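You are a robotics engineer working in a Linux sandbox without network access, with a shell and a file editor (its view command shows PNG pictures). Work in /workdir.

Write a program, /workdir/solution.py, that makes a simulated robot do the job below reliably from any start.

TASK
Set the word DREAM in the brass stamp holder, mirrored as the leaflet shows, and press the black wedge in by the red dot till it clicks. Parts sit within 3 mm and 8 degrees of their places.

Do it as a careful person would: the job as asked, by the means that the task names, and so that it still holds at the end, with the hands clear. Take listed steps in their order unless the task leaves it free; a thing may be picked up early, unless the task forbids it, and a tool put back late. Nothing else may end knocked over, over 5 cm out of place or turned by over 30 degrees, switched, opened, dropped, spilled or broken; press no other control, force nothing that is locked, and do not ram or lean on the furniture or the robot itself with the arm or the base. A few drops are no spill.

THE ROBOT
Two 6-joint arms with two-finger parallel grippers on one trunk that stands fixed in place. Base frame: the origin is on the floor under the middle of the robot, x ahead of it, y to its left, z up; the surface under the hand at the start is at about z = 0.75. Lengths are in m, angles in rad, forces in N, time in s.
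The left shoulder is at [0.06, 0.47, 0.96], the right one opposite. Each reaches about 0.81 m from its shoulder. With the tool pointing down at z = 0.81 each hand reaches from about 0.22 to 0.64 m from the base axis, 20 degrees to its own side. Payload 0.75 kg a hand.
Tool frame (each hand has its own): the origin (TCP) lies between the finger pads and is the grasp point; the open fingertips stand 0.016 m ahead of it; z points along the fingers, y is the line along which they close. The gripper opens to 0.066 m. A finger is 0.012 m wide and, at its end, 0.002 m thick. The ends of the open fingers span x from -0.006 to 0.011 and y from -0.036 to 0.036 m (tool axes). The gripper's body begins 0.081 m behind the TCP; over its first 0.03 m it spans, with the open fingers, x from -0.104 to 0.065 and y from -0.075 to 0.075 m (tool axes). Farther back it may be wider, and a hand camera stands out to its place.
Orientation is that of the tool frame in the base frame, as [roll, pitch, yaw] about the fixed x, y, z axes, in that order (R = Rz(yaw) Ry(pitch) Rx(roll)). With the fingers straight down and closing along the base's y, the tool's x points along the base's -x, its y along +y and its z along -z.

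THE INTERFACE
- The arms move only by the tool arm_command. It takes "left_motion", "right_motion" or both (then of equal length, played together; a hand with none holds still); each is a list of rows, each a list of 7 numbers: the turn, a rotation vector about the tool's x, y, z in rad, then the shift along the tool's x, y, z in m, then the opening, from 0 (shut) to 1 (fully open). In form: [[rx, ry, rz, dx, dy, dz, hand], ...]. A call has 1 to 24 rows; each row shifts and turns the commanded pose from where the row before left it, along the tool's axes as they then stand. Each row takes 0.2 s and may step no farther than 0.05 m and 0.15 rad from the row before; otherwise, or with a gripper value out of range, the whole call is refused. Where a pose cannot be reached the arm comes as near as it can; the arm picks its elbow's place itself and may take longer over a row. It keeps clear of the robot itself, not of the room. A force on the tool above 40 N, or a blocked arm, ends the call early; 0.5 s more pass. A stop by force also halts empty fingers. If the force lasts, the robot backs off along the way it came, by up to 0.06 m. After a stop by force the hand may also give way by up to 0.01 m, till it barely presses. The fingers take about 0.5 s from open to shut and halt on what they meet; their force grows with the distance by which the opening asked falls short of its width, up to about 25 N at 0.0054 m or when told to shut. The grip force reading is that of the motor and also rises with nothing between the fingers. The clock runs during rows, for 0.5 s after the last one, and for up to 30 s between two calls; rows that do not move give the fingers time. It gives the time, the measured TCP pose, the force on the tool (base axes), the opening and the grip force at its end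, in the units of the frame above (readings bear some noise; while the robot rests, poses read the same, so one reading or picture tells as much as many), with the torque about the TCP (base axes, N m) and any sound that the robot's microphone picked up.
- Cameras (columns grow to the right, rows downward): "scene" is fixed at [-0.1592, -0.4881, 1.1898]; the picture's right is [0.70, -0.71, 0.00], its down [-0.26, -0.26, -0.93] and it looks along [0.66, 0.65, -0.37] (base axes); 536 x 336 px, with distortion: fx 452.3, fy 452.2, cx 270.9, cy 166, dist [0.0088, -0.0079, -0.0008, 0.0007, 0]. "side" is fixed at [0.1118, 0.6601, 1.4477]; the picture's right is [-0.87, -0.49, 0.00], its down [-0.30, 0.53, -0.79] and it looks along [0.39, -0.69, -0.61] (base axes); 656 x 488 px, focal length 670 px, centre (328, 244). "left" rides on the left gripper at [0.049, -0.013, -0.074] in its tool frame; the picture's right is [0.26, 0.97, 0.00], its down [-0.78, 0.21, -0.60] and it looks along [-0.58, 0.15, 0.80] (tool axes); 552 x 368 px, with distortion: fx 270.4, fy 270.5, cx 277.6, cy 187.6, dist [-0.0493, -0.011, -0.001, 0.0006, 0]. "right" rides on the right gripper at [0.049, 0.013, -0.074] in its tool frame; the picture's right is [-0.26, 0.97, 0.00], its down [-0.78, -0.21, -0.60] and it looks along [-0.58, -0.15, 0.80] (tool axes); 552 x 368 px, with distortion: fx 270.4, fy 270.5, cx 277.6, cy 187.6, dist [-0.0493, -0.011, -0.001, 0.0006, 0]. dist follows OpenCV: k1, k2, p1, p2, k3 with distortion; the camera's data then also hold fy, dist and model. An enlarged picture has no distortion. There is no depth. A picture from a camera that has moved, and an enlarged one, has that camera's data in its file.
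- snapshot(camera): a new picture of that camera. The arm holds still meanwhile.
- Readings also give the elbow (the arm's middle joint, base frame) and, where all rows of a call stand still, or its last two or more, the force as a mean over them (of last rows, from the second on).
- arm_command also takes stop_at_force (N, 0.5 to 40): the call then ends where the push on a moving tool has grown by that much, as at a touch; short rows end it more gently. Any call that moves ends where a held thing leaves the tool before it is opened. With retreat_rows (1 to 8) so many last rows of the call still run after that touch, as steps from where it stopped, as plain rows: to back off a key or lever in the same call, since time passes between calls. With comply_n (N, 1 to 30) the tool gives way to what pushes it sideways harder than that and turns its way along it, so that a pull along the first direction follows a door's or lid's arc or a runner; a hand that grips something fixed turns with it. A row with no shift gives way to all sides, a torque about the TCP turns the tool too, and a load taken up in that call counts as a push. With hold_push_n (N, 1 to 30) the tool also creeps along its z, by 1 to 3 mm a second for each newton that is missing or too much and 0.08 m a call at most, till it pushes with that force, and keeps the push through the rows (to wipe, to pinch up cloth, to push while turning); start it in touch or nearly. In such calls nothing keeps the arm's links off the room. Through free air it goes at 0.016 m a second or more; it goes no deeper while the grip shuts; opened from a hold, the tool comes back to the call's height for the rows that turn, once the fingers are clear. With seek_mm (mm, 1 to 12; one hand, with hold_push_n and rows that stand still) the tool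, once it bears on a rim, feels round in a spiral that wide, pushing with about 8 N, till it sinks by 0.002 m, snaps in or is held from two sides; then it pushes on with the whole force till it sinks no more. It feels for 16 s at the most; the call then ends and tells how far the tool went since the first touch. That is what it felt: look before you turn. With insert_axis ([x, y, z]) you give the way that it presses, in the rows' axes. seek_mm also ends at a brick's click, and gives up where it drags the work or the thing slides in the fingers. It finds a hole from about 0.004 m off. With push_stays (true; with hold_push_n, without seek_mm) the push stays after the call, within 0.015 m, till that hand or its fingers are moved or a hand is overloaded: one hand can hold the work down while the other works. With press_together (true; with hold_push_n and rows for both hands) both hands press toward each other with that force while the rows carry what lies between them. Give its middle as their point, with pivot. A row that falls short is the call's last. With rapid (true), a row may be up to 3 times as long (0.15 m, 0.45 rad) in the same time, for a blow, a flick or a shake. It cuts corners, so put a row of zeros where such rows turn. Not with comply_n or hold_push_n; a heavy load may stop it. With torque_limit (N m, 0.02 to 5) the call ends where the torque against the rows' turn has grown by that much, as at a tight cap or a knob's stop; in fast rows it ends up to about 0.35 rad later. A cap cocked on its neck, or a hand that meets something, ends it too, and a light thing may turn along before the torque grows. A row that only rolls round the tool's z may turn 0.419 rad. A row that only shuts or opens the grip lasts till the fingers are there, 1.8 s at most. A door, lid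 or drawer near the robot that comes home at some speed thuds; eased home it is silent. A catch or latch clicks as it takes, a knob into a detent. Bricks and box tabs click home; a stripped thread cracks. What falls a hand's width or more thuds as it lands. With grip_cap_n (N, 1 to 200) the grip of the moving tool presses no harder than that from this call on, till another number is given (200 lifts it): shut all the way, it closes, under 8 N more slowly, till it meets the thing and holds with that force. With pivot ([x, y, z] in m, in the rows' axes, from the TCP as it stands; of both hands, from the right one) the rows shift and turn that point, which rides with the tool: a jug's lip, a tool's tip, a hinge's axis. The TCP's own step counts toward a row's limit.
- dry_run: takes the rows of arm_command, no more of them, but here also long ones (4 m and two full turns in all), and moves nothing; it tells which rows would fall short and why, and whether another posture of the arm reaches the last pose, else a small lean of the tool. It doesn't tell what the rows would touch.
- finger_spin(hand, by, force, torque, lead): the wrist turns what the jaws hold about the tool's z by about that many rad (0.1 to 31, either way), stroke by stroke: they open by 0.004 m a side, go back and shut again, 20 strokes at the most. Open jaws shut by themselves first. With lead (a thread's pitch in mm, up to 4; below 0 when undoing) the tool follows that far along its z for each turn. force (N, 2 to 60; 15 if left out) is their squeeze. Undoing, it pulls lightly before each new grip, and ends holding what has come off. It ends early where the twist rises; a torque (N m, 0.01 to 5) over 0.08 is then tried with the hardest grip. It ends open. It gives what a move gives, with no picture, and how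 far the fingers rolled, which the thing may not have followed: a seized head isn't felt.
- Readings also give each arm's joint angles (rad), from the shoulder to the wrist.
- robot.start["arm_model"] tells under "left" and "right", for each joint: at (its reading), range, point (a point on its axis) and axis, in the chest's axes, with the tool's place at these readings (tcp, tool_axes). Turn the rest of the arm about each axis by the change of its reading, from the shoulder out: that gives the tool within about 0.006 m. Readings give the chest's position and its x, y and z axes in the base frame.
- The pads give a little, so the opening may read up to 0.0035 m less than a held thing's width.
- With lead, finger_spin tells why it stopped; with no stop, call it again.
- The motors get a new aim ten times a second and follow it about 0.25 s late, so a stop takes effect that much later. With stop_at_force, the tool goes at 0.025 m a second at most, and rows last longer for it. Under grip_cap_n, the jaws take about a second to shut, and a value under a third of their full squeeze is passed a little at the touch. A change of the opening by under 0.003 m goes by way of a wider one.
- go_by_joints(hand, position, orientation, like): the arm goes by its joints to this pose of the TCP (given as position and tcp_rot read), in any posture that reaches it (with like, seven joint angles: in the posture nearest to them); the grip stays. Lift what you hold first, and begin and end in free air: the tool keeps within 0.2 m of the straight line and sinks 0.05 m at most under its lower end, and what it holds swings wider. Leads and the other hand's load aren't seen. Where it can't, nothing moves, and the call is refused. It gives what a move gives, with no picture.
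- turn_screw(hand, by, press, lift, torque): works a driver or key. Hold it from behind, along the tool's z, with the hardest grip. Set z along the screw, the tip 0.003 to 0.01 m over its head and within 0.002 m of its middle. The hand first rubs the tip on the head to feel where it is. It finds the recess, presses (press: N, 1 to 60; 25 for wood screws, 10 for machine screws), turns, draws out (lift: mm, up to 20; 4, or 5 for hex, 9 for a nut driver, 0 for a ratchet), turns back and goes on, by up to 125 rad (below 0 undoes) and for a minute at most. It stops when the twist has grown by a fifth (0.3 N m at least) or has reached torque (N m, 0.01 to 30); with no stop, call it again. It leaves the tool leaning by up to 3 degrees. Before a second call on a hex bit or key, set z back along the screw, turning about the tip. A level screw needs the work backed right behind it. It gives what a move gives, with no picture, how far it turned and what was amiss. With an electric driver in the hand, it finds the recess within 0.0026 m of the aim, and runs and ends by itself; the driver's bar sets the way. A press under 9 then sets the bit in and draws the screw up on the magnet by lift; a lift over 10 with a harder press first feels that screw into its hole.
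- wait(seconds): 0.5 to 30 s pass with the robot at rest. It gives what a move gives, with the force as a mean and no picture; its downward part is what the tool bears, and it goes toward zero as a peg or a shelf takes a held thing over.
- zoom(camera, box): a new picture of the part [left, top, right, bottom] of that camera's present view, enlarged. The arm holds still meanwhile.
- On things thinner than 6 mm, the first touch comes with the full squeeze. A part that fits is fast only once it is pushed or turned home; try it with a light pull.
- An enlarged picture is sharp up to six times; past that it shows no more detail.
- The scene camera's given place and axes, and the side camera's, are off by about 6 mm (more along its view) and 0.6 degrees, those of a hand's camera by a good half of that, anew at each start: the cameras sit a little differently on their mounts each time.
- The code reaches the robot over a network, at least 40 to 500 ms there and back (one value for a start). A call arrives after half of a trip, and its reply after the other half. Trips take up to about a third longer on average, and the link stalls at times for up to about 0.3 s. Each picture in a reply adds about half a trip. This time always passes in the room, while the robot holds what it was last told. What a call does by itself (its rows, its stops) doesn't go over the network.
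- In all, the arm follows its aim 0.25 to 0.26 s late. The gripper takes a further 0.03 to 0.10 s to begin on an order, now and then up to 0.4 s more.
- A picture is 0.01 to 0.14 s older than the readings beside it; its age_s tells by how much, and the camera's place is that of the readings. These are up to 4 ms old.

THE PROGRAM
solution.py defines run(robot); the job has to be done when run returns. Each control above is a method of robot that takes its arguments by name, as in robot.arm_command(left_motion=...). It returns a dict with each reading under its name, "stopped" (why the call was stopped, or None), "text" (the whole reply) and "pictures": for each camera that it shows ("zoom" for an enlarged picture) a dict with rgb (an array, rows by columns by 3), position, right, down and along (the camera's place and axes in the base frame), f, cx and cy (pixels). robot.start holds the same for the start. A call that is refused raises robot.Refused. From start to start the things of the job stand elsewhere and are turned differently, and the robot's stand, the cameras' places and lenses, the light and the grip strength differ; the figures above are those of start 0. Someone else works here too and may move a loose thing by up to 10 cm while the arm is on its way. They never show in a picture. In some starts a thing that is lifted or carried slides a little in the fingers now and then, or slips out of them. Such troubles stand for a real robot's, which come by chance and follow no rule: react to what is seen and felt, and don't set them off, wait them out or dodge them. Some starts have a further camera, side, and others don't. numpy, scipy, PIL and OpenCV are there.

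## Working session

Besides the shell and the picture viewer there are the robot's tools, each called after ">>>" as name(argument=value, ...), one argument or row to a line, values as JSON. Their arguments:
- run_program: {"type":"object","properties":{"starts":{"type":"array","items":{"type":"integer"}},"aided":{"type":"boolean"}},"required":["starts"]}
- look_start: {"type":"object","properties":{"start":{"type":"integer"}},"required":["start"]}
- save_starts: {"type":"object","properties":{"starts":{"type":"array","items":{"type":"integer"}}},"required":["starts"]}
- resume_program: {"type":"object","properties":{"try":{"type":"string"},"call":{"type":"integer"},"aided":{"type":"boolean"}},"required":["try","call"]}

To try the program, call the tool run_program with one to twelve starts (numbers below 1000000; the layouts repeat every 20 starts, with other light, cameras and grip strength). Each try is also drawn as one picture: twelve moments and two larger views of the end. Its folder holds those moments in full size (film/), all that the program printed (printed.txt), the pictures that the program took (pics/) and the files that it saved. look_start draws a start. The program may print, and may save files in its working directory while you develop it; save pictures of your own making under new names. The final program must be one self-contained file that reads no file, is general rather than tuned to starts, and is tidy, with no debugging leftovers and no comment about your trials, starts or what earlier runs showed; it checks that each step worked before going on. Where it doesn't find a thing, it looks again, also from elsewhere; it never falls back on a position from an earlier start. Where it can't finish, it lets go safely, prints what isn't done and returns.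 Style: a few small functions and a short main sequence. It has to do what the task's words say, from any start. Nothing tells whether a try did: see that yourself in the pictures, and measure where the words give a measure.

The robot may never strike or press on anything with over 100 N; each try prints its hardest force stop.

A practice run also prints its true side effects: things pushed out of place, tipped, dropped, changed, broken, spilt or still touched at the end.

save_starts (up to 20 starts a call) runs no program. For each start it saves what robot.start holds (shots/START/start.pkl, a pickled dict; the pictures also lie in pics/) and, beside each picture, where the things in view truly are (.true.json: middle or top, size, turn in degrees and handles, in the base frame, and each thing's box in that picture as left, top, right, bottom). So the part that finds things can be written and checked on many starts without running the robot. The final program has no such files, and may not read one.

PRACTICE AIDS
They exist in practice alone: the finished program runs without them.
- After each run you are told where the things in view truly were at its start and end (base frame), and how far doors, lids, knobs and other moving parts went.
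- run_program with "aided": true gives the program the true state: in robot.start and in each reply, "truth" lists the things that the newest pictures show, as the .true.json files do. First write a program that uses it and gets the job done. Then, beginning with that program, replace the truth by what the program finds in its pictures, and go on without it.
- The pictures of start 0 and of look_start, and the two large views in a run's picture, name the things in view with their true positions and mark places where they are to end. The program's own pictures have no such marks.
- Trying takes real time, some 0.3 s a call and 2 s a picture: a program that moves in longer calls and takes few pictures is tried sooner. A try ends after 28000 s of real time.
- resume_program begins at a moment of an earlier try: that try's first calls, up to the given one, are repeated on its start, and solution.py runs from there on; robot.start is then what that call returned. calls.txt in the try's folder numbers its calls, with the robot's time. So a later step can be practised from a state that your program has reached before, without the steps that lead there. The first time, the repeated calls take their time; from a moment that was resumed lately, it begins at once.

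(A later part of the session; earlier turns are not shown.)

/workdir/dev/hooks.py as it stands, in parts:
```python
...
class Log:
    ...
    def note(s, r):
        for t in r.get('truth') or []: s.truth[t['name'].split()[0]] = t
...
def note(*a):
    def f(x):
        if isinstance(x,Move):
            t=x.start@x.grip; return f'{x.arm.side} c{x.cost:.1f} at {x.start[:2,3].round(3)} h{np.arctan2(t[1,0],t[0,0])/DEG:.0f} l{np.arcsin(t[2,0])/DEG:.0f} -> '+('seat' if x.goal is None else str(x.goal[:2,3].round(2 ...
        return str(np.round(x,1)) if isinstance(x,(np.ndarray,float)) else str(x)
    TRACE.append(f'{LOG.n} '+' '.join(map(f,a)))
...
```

View /workdir/view/m.png

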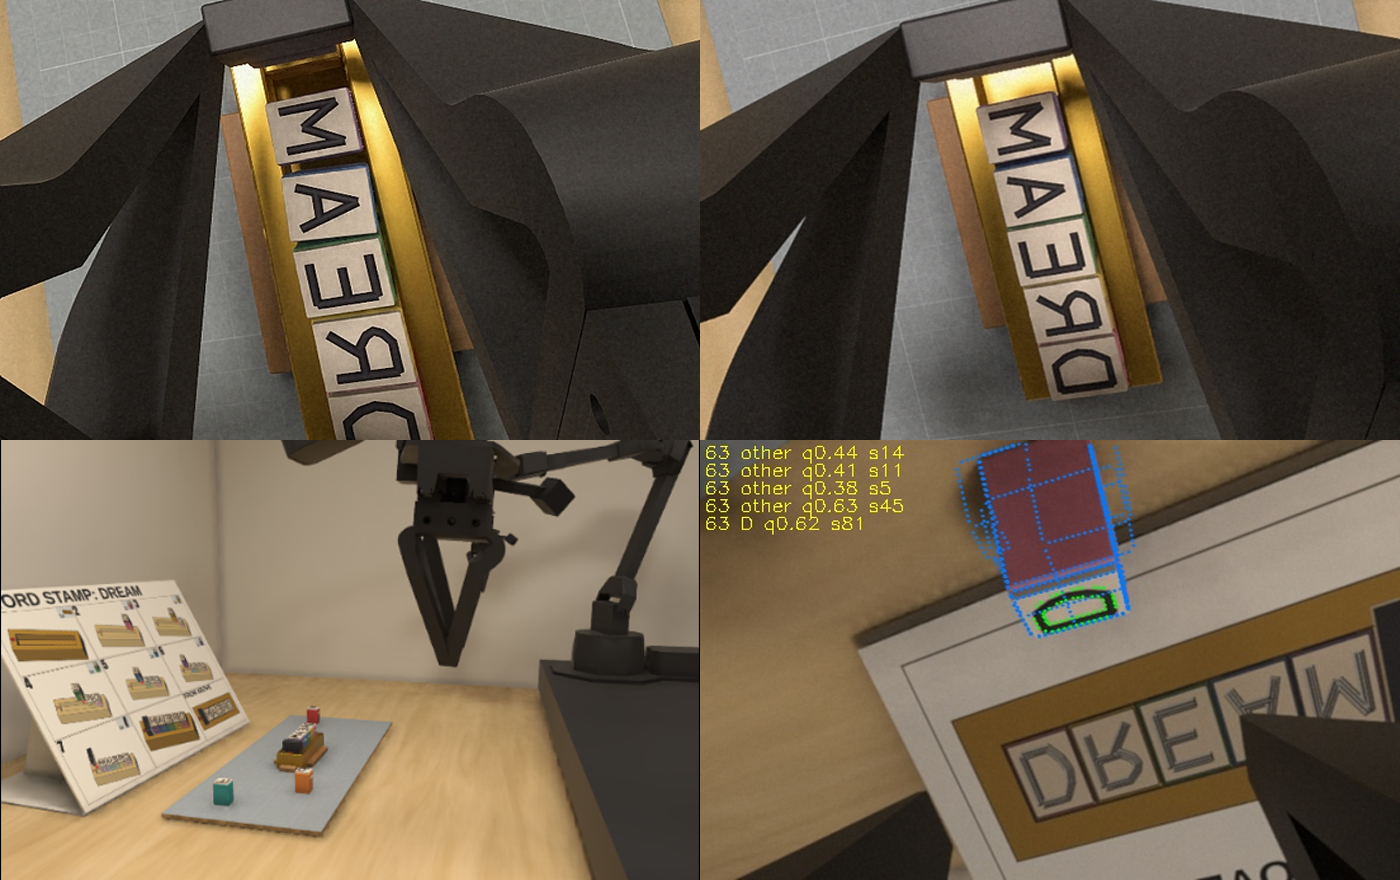

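>>> run_program(
  starts=[96,97,98,99,100,101,102,123,104,105,126,107],
  aided=false,
)

```text
start 96: the program ran to its end; ended at 644 s after 340 calls; force stops 0; side effects: none; picture: runs/035_start96/film.png
truly, at the start (base frame, m): pink letter block middle [0.532, -0.26, 0.758], turned 4.0 degrees; yellow letter block middle [0.512, 0.21, 0.773], turned 59.0 degrees; green letter block middle [0.366, -0.229, 0.765], turned 34.0 degrees; blue letter block middle [0.55, -0.044, 0.773], turned -110.0 degrees; purple letter block middle [0.321, -0.07, 0.765], turned 39.0 degrees; locking wedge middle [0.375, 0.005, 0.763], turned -105.0 degrees; orange letter block middle [0.46, 0.115, 0.773], turned -90.0 degrees; brass stamp holder middle [0.505, -0.01, 0.77], turned -90.0 degrees; lettering board middle [0.505, -0.01, 0.757], turned -90.0 degrees; red letter block middle [0.545, -0.195, 0.773], turned -90.0 degrees; teal letter block middle [0.545, 0.175, 0.773], turned 90.0 degrees
truly, at the end (base frame, m): pink letter block middle [0.506, -0.048, 0.785], turned -89.0 degrees; yellow letter block middle [0.505, -0.032, 0.785], turned -89.0 degrees; green letter block middle [0.505, -0.016, 0.785], turned -89.0 degrees; blue letter block middle [0.505, 0.0, 0.785], turned -90.0 degrees; purple letter block middle [0.505, 0.016, 0.785], turned -89.0 degrees; locking wedge middle [0.504, 0.031, 0.784], turned -90.0 degrees; red letter block middle [0.545, -0.195, 0.773], turned -90.0 degrees; orange letter block middle [0.46, 0.115, 0.773], turned -90.0 degrees; teal letter block middle [0.545, 0.175, 0.773], turned 90.0 degrees
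Trying again: D lies otherwise than it did

start 97: the program ran to its end; ended at 585 s after 289 calls; force stops 0; side effects: none; picture: runs/035_start97/film.png
truly, at the start (base frame, m): pink letter block middle [0.412, -0.209, 0.773], turned 127.0 degrees; yellow letter block middle [0.326, -0.095, 0.765], turned -102.0 degrees; green letter block middle [0.368, -0.045, 0.765], turned -99.0 degrees; blue letter block middle [0.517, 0.199, 0.765], turned -145.0 degrees; purple letter block middle [0.441, -0.158, 0.773], turned -164.0 degrees; locking wedge middle [0.388, -0.169, 0.756], turned 70.0 degrees; orange letter block middle [0.46, 0.015, 0.773], turned -90.0 degrees; teal letter block middle [0.545, 0.075, 0.773], turned 90.0 degrees; brass stamp holder middle [0.505, -0.11, 0.77], turned -90.0 degrees; red letter block middle [0.545, -0.295, 0.773], turned -90.0 degrees; lettering board middle [0.505, -0.11, 0.757], turned -90.0 degrees
truly, at the end (base frame, m): pink letter block middle [0.505, -0.148, 0.785], turned -90.0 degrees; yellow letter block middle [0.506, -0.132, 0.785], turned -90.0 degrees; green letter block middle [0.505, -0.116, 0.785], turned -90.0 degrees; blue letter block middle [0.506, -0.1, 0.785], turned -89.0 degrees; purple letter block middle [0.506, -0.083, 0.785], turned -89.0 degrees; locking wedge middle [0.506, -0.068, 0.784], turned 90.0 degrees; red letter block middle [0.545, -0.295, 0.773], turned -90.0 degrees; slotted stand middle [0.505, 0.63, 0.76], turned -90.0 degrees; brass stamp holder middle [0.506, -0.109, 0.77], turned -90.0 degrees; lettering board middle [0.505, -0.11, 0.757], turned -90.0 degrees
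Trying again: stopped in row 8 (right hand): the held thing left the tool; the commanded pose is now the measured one

start 98: the program ran to its end; ended at 651 s after 346 calls; force stops 0; side effects: none; picture: runs/035_start98/film.png
truly, at the start (base frame, m): pink letter block middle [0.357, -0.119, 0.765], turned 114.0 degrees; yellow letter block middle [0.624, -0.237, 0.758], turned -14.0 degrees; green letter block middle [0.359, -0.064, 0.765], turned 152.0 degrees; blue letter block middle [0.497, 0.145, 0.773], turned -108.0 degrees; purple letter block middle [0.304, 0.091, 0.765], turned 39.0 degrees; locking wedge middle [0.353, 0.088, 0.763], turned 100.0 degrees; orange letter block middle [0.46, 0.065, 0.773], turned -90.0 degrees; brass stamp holder middle [0.505, -0.06, 0.77], turned -90.0 degrees; red letter block middle [0.545, -0.245, 0.773], turned -90.0 degrees; teal letter block middle [0.545, 0.125, 0.773], turned 90.0 degrees; lettering board middle [0.505, -0.06, 0.757], turned -90.0 degrees
truly, at the end (base frame, m): pink letter block middle [0.506, -0.098, 0.785], turned -90.0 degrees; yellow letter block middle [0.506, -0.082, 0.785], turned -90.0 degrees; green letter block middle [0.506, -0.066, 0.785], turned -90.0 degrees; blue letter block middle [0.506, -0.05, 0.785], turned -90.0 degrees; purple letter block middle [0.506, -0.032, 0.785], turned -90.0 degrees; locking wedge middle [0.506, -0.018, 0.784], turned 90.0 degrees; red letter block middle [0.545, -0.245, 0.773], turned -90.0 degrees; slotted stand middle [0.505, 0.68, 0.76], turned -90.0 degrees; teal letter block middle [0.545, 0.125, 0.773], turned 90.0 degrees; orange letter block middle [0.46, 0.065, 0.773], turned -90.0 degrees
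Trying again: R lies otherwise than it did

start 99: the program ran to its end; ended at 602 s after 326 calls; force stops 0; side effects: none; picture: runs/035_start99/film.png
truly, at the start (base frame, m): pink letter block middle [0.346, -0.098, 0.765], turned 140.0 degrees; yellow letter block middle [0.6, -0.046, 0.773], turned -103.0 degrees; green letter block middle [0.372, -0.173, 0.76], turned -71.0 degrees; blue letter block middle [0.312, 0.099, 0.765], turned -91.0 degrees; purple letter block middle [0.348, -0.008, 0.765], turned -50.0 degrees; locking wedge middle [0.418, -0.092, 0.771], turned 6.0 degrees; red letter block middle [0.545, -0.245, 0.773], turned -90.0 degrees; orange letter block middle [0.46, 0.065, 0.773], turned -90.0 degrees; brass stamp holder middle [0.505, -0.06, 0.77], turned -90.0 degrees; lettering board middle [0.505, -0.06, 0.757], turned -90.0 degrees; teal letter block middle [0.545, 0.125, 0.773], turned 90.0 degrees
truly, at the end (base frame, m): pink letter block middle [0.506, -0.098, 0.785], turned -90.0 degrees; yellow letter block middle [0.506, -0.082, 0.785], turned -90.0 degrees; green letter block middle [0.506, -0.066, 0.785], turned -90.0 degrees; blue letter block middle [0.505, -0.05, 0.785], turned -90.0 degrees; purple letter block middle [0.506, -0.034, 0.785], turned -89.0 degrees; locking wedge middle [0.506, -0.018, 0.784], turned 91.0 degrees; red letter block middle [0.545, -0.245, 0.773], turned -90.0 degrees; slotted stand middle [0.505, 0.68, 0.76], turned -90.0 degrees; teal letter block middle [0.545, 0.125, 0.773], turned 90.0 degrees; orange letter block middle [0.46, 0.065, 0.773], turned -90.0 degrees
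Trying again: D is not between the fingers

start 100: the program ran to its end; ended at 551 s after 270 calls; force stops 0; side effects: none; picture: runs/035_start100/film.png
truly, at the start (base frame, m): pink letter block middle [0.344, 0.025, 0.765], turned -82.0 degrees; yellow letter block middle [0.545, 0.279, 0.765], turned 24.0 degrees; green letter block middle [0.363, 0.096, 0.765], turned -74.0 degrees; blue letter block middle [0.349, -0.106, 0.765], turned -71.0 degrees; purple letter block middle [0.484, -0.105, 0.773], turned -45.0 degrees; locking wedge middle [0.415, -0.032, 0.771], turned -61.0 degrees; red letter block middle [0.545, -0.195, 0.773], turned -90.0 degrees; brass stamp holder middle [0.505, -0.01, 0.77], turned -90.0 degrees; lettering board middle [0.505, -0.01, 0.757], turned -90.0 degrees; orange letter block middle [0.46, 0.115, 0.773], turned -90.0 degrees; teal letter block middle [0.545, 0.175, 0.773], turned 90.0 degrees
truly, at the end (base frame, m): pink letter block middle [0.505, -0.05, 0.785], turned -90.0 degrees; yellow letter block middle [0.505, -0.034, 0.785], turned -90.0 degrees; green letter block middle [0.505, -0.018, 0.785], turned -90.0 degrees; blue letter block middle [0.505, -0.001, 0.785], turned -90.0 degrees; purple letter block middle [0.505, 0.015, 0.785], turned -89.0 degrees; locking wedge middle [0.505, 0.03, 0.784], turned -90.0 degrees; red letter block middle [0.545, -0.195, 0.773], turned -90.0 degrees; orange letter block middle [0.46, 0.115, 0.773], turned -90.0 degrees; teal letter block middle [0.545, 0.175, 0.773], turned 90.0 degrees

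start 101: the program ran to its end; ended at 940 s after 455 calls; force stops 0; side effects: none; picture: runs/035_start101/film.png
truly, at the start (base frame, m): pink letter block middle [0.452, -0.026, 0.773], turned 125.0 degrees; yellow letter block middle [0.562, 0.153, 0.765], turned -168.0 degrees; green letter block middle [0.437, -0.276, 0.773], turned -156.0 degrees; blue letter block middle [0.44, -0.134, 0.773], turned -35.0 degrees; purple letter block middle [0.539, 0.01, 0.773], turned -175.0 degrees; locking wedge middle [0.327, -0.206, 0.763], turned -148.0 degrees; orange letter block middle [0.46, 0.015, 0.773], turned -90.0 degrees; teal letter block middle [0.545, 0.075, 0.773], turned 90.0 degrees; red letter block middle [0.545, -0.295, 0.773], turned -90.0 degrees; brass stamp holder middle [0.505, -0.11, 0.77], turned -90.0 degrees; lettering board middle [0.505, -0.11, 0.757], turned -90.0 degrees
truly, at the end (base frame, m): pink letter block middle [0.506, -0.148, 0.785], turned -90.0 degrees; yellow letter block middle [0.506, -0.132, 0.785], turned -90.0 degrees; green letter block middle [0.506, -0.116, 0.785], turned -90.0 degrees; blue letter block middle [0.506, -0.1, 0.785], turned -90.0 degrees; purple letter block middle [0.506, -0.084, 0.785], turned -90.0 degrees; locking wedge middle [0.506, -0.068, 0.784], turned 91.0 degrees; red letter block middle [0.545, -0.295, 0.773], turned -90.0 degrees; slotted stand middle [0.505, 0.63, 0.76], turned -90.0 degrees; brass stamp holder middle [0.506, -0.109, 0.77], turned -90.0 degrees; lettering board middle [0.505, -0.11, 0.757], turned -90.0 degrees
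Trying again: the wedge does not click

start 102: the program ran to its end; ended at 879 s after 408 calls; force stops 0; side effects: none; picture: runs/035_start102/film.png
truly, at the start (base frame, m): pink letter block middle [0.559, 0.086, 0.773], turned 36.0 degrees; yellow letter block middle [0.5, 0.168, 0.773], turned -90.0 degrees; green letter block middle [0.468, -0.344, 0.765], turned 13.0 degrees; blue letter block middle [0.316, 0.206, 0.765], turned 6.0 degrees; purple letter block middle [0.418, 0.085, 0.773], turned 130.0 degrees; locking wedge middle [0.41, 0.025, 0.771], turned -23.0 degrees; red letter block middle [0.545, -0.245, 0.773], turned -90.0 degrees; brass stamp holder middle [0.505, -0.06, 0.77], turned -90.0 degrees; slotted stand middle [0.505, 0.68, 0.76], turned -90.0 degrees; lettering board middle [0.505, -0.06, 0.757], turned -90.0 degrees; stamp leaflet middle [0.771, -0.164, 0.883], turned -83.0 degrees; orange letter block middle [0.46, 0.065, 0.773], turned -90.0 degrees
truly, at the end (base frame, m): pink letter block middle [0.504, -0.098, 0.785], turned -90.0 degrees; yellow letter block middle [0.504, -0.082, 0.785], turned -90.0 degrees; green letter block middle [0.505, -0.066, 0.785], turned -90.0 degrees; blue letter block middle [0.504, -0.05, 0.785], turned -90.0 degrees; purple letter block middle [0.504, -0.034, 0.785], turned -90.0 degrees; locking wedge middle [0.505, -0.019, 0.784], turned -90.0 degrees; red letter block middle [0.545, -0.245, 0.773], turned -90.0 degrees; slotted stand middle [0.505, 0.68, 0.76], turned -90.0 degrees; teal letter block middle [0.545, 0.125, 0.773], turned 90.0 degrees; orange letter block middle [0.46, 0.065, 0.773], turned -90.0 degrees
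Trying again: A is not between the fingers

start 123: the program ran to its end; ended at 764 s after 353 calls; force stops 0; side effects: none; picture: runs/035_start123/film.png
truly, at the start (base frame, m): pink letter block middle [0.367, -0.182, 0.765], turned 64.0 degrees; yellow letter block middle [0.378, 0.061, 0.76], turned -100.0 degrees; green letter block middle [0.502, -0.26, 0.765], turned -96.0 degrees; blue letter block middle [0.636, 0.113, 0.765], turned 120.0 degrees; purple letter block middle [0.41, -0.124, 0.773], turned -124.0 degrees; locking wedge middle [0.322, -0.058, 0.763], turned -142.0 degrees; orange letter block middle [0.46, 0.115, 0.773], turned -90.0 degrees; brass stamp holder middle [0.505, -0.01, 0.77], turned -90.0 degrees; lettering board middle [0.505, -0.01, 0.757], turned -90.0 degrees; teal letter block middle [0.545, 0.175, 0.773], turned 90.0 degrees; red letter block middle [0.545, -0.195, 0.773], turned -90.0 degrees
truly, at the end (base frame, m): pink letter block middle [0.505, -0.049, 0.785], turned -90.0 degrees; yellow letter block middle [0.505, -0.033, 0.785], turned -90.0 degrees; green letter block middle [0.505, -0.017, 0.785], turned -90.0 degrees; blue letter block middle [0.504, -0.001, 0.785], turned -90.0 degrees; purple letter block middle [0.505, 0.015, 0.785], turned -90.0 degrees; locking wedge middle [0.505, 0.031, 0.784], turned -90.0 degrees; red letter block middle [0.545, -0.195, 0.773], turned -90.0 degrees; orange letter block middle [0.46, 0.115, 0.773], turned -90.0 degrees; teal letter block middle [0.545, 0.175, 0.773], turned 90.0 degrees
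Trying again: stopped in row 1 (right hand): the held thing left the tool; the commanded pose is now the measured one

start 104: the program ran to its end; ended at 667 s after 341 calls; force stops 0; side effects: none; picture: runs/035_start104/film.png
truly, at the start (base frame, m): pink letter block middle [0.354, -0.089, 0.765], turned 165.0 degrees; yellow letter block middle [0.597, 0.171, 0.773], turned -135.0 degrees; green letter block middle [0.369, 0.059, 0.765], turned -153.0 degrees; blue letter block middle [0.418, -0.126, 0.773], turned 37.0 degrees; purple letter block middle [0.523, -0.299, 0.765], turned -82.0 degrees; locking wedge middle [0.438, 0.068, 0.771], turned 124.0 degrees; red letter block middle [0.545, -0.195, 0.773], turned -90.0 degrees; orange letter block middle [0.46, 0.115, 0.773], turned -90.0 degrees; brass stamp holder middle [0.505, -0.01, 0.77], turned -90.0 degrees; lettering board middle [0.505, -0.01, 0.757], turned -90.0 degrees; teal letter block middle [0.545, 0.175, 0.773], turned 90.0 degrees
truly, at the end (base frame, m): pink letter block middle [0.505, -0.048, 0.785], turned -90.0 degrees; yellow letter block middle [0.505, -0.032, 0.785], turned -90.0 degrees; green letter block middle [0.504, -0.016, 0.785], turned -90.0 degrees; blue letter block middle [0.505, 0.0, 0.785], turned -90.0 degrees; purple letter block middle [0.505, 0.016, 0.785], turned -90.0 degrees; locking wedge middle [0.504, 0.031, 0.784], turned -90.0 degrees; red letter block middle [0.545, -0.195, 0.773], turned -90.0 degrees; orange letter block middle [0.46, 0.115, 0.773], turned -90.0 degrees; teal letter block middle [0.545, 0.175, 0.773], turned 90.0 degrees

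start 105: the program ran to its end; ended at 663 s after 343 calls; force stops 0; side effects: none; picture: runs/035_start105/film.png
truly, at the start (base frame, m): pink letter block middle [0.417, -0.292, 0.765], turned -37.0 degrees; yellow letter block middle [0.467, -0.106, 0.773], turned 66.0 degrees; green letter block middle [0.412, 0.024, 0.773], turned -104.0 degrees; blue letter block middle [0.576, -0.022, 0.773], turned -61.0 degrees; purple letter block middle [0.432, -0.017, 0.773], turned -174.0 degrees; locking wedge middle [0.356, -0.064, 0.763], turned 94.0 degrees; red letter block middle [0.545, -0.195, 0.773], turned -90.0 degrees; orange letter block middle [0.46, 0.115, 0.773], turned -90.0 degrees; brass stamp holder middle [0.505, -0.01, 0.77], turned -90.0 degrees; lettering board middle [0.505, -0.01, 0.757], turned -90.0 degrees; teal letter block middle [0.545, 0.175, 0.773], turned 90.0 degrees
truly, at the end (base frame, m): pink letter block middle [0.506, -0.049, 0.785], turned -90.0 degrees; yellow letter block middle [0.506, -0.033, 0.785], turned -90.0 degrees; green letter block middle [0.505, -0.017, 0.785], turned -90.0 degrees; blue letter block middle [0.505, -0.001, 0.785], turned -90.0 degrees; purple letter block middle [0.506, 0.015, 0.785], turned -90.0 degrees; locking wedge middle [0.506, 0.031, 0.784], turned 90.0 degrees; red letter block middle [0.545, -0.195, 0.773], turned -90.0 degrees; orange letter block middle [0.46, 0.115, 0.773], turned -90.0 degrees; teal letter block middle [0.545, 0.175, 0.773], turned 90.0 degrees
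Trying again: R is not between the fingers

start 126: the program ran to its end; ended at 623 s after 301 calls; force stops 0; side effects: none; picture: runs/035_start126/film.png
truly, at the start (base frame, m): pink letter block middle [0.396, -0.01, 0.765], turned -137.0 degrees; yellow letter block middle [0.678, -0.212, 0.765], turned 66.0 degrees; green letter block middle [0.418, 0.074, 0.765], turned -93.0 degrees; blue letter block middle [0.43, -0.084, 0.76], turned -81.0 degrees; purple letter block middle [0.55, -0.17, 0.773], turned -167.0 degrees; locking wedge middle [0.473, -0.15, 0.771], turned -71.0 degrees; orange letter block middle [0.51, 0.065, 0.773], turned -90.0 degrees; teal letter block middle [0.595, 0.125, 0.773], turned 90.0 degrees; brass stamp holder middle [0.555, -0.06, 0.77], turned -90.0 degrees; lettering board middle [0.555, -0.06, 0.757], turned -90.0 degrees; red letter block middle [0.595, -0.245, 0.773], turned -90.0 degrees
truly, at the end (base frame, m): pink letter block middle [0.556, -0.099, 0.785], turned -90.0 degrees; yellow letter block middle [0.556, -0.083, 0.785], turned -90.0 degrees; green letter block middle [0.556, -0.067, 0.785], turned -90.0 degrees; blue letter block middle [0.556, -0.051, 0.785], turned -90.0 degrees; purple letter block middle [0.555, -0.034, 0.785], turned -89.0 degrees; locking wedge middle [0.556, -0.019, 0.784], turned -90.0 degrees; red letter block middle [0.595, -0.245, 0.773], turned -90.0 degrees

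start 107: the program ran to its end; ended at 639 s after 285 calls; force stops 0; side effects: none; picture: runs/035_start107/film.png
truly, at the start (base frame, m): pink letter block middle [0.437, -0.08, 0.773], turned -94.0 degrees; yellow letter block middle [0.526, -0.198, 0.773], turned -26.0 degrees; green letter block middle [0.601, -0.253, 0.773], turned -48.0 degrees; blue letter block middle [0.39, 0.069, 0.765], turned -134.0 degrees; purple letter block middle [0.538, 0.016, 0.773], turned 65.0 degrees; locking wedge middle [0.329, -0.186, 0.763], turned 66.0 degrees; orange letter block middle [0.46, 0.015, 0.773], turned -90.0 degrees; teal letter block middle [0.545, 0.075, 0.773], turned 90.0 degrees; brass stamp holder middle [0.505, -0.11, 0.77], turned -90.0 degrees; lettering board middle [0.505, -0.11, 0.757], turned -90.0 degrees; red letter block middle [0.545, -0.295, 0.773], turned -90.0 degrees
truly, at the end (base frame, m): pink letter block middle [0.505, -0.149, 0.785], turned -89.0 degrees; yellow letter block middle [0.506, -0.133, 0.785], turned -89.0 degrees; green letter block middle [0.505, -0.117, 0.785], turned -89.0 degrees; blue letter block middle [0.505, -0.101, 0.785], turned -89.0 degrees; purple letter block middle [0.505, -0.085, 0.785], turned -89.0 degrees; locking wedge middle [0.504, -0.069, 0.784], turned -89.0 degrees; red letter block middle [0.545, -0.295, 0.773], turned -90.0 degrees; slotted stand middle [0.505, 0.63, 0.76], turned -90.0 degrees; brass stamp holder middle [0.505, -0.11, 0.77], turned -89.0 degrees; lettering board middle [0.505, -0.11, 0.757], turned -90.0 degrees
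```

```bash
cd /workdir && md5sum solution.py runs/034_start84/solution.py runs/035_start107/solution.py && cat runs/03[45]_*/printed.txt | cut -c1-90 | sort | uniq -c; grep -c "note(" solution.py; sed -n '/^def run/,$p' solution.py
```

```text
a1b36566a8403b0cb250af7e4571da94  solution.py
a1b36566a8403b0cb250af7e4571da94  runs/034_start84/solution.py
a1b36566a8403b0cb250af7e4571da94  runs/035_start107/solution.py
      1 Trying again: A is not between the fingers
      1 Trying again: D is no longer where it was
      1 Trying again: D is not between the fingers
      1 Trying again: D lies otherwise than it did
      1 Trying again: M is no longer where it was
      1 Trying again: R is not between the fingers
      1 Trying again: R lies otherwise than it did
      1 Trying again: stopped in row 1 (right hand): the held thing left the tool; the commanded p
      2 Trying again: stopped in row 8 (right hand): the held thing left the tool; the commanded p
      1 Trying again: the wedge does not click
0
def run(robot):
    bench = Bench(robot)
    try:
        for arm in bench.arms:
            arm.jump(arm.parking)
        look_round(bench)
        for name in STEPS:
            if name in bench.poses and will_be_crowded(bench, name):
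                persist(put_aside, bench, name)
        for name in STEPS:
            persist(put_in, bench, name)
        bench.park(*bench.arms)
    except Failed as trouble:
        give_up(bench, trouble)
```

View /workdir/runs/035_start101/film.png

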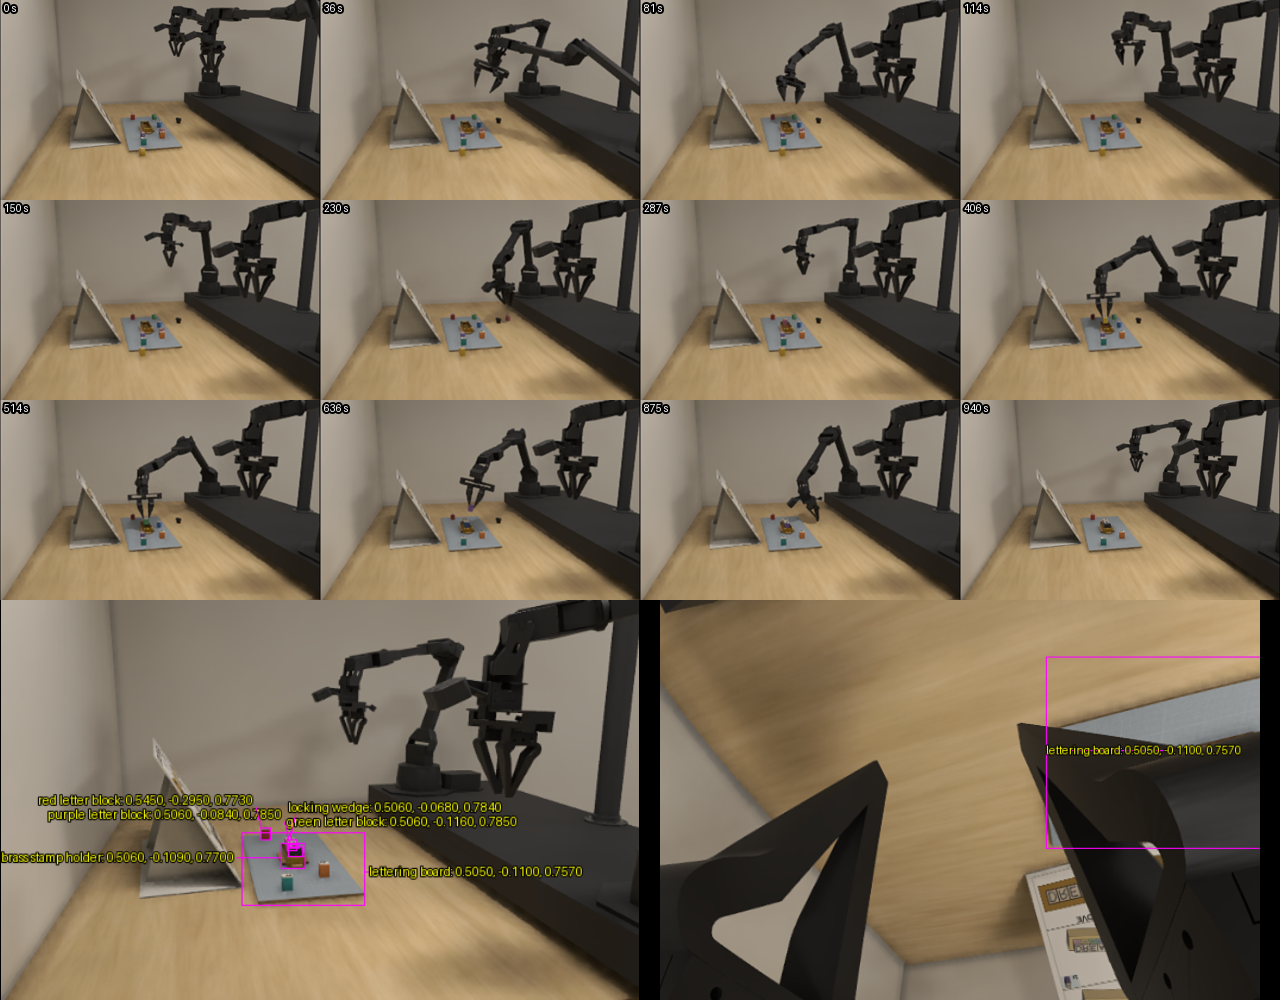

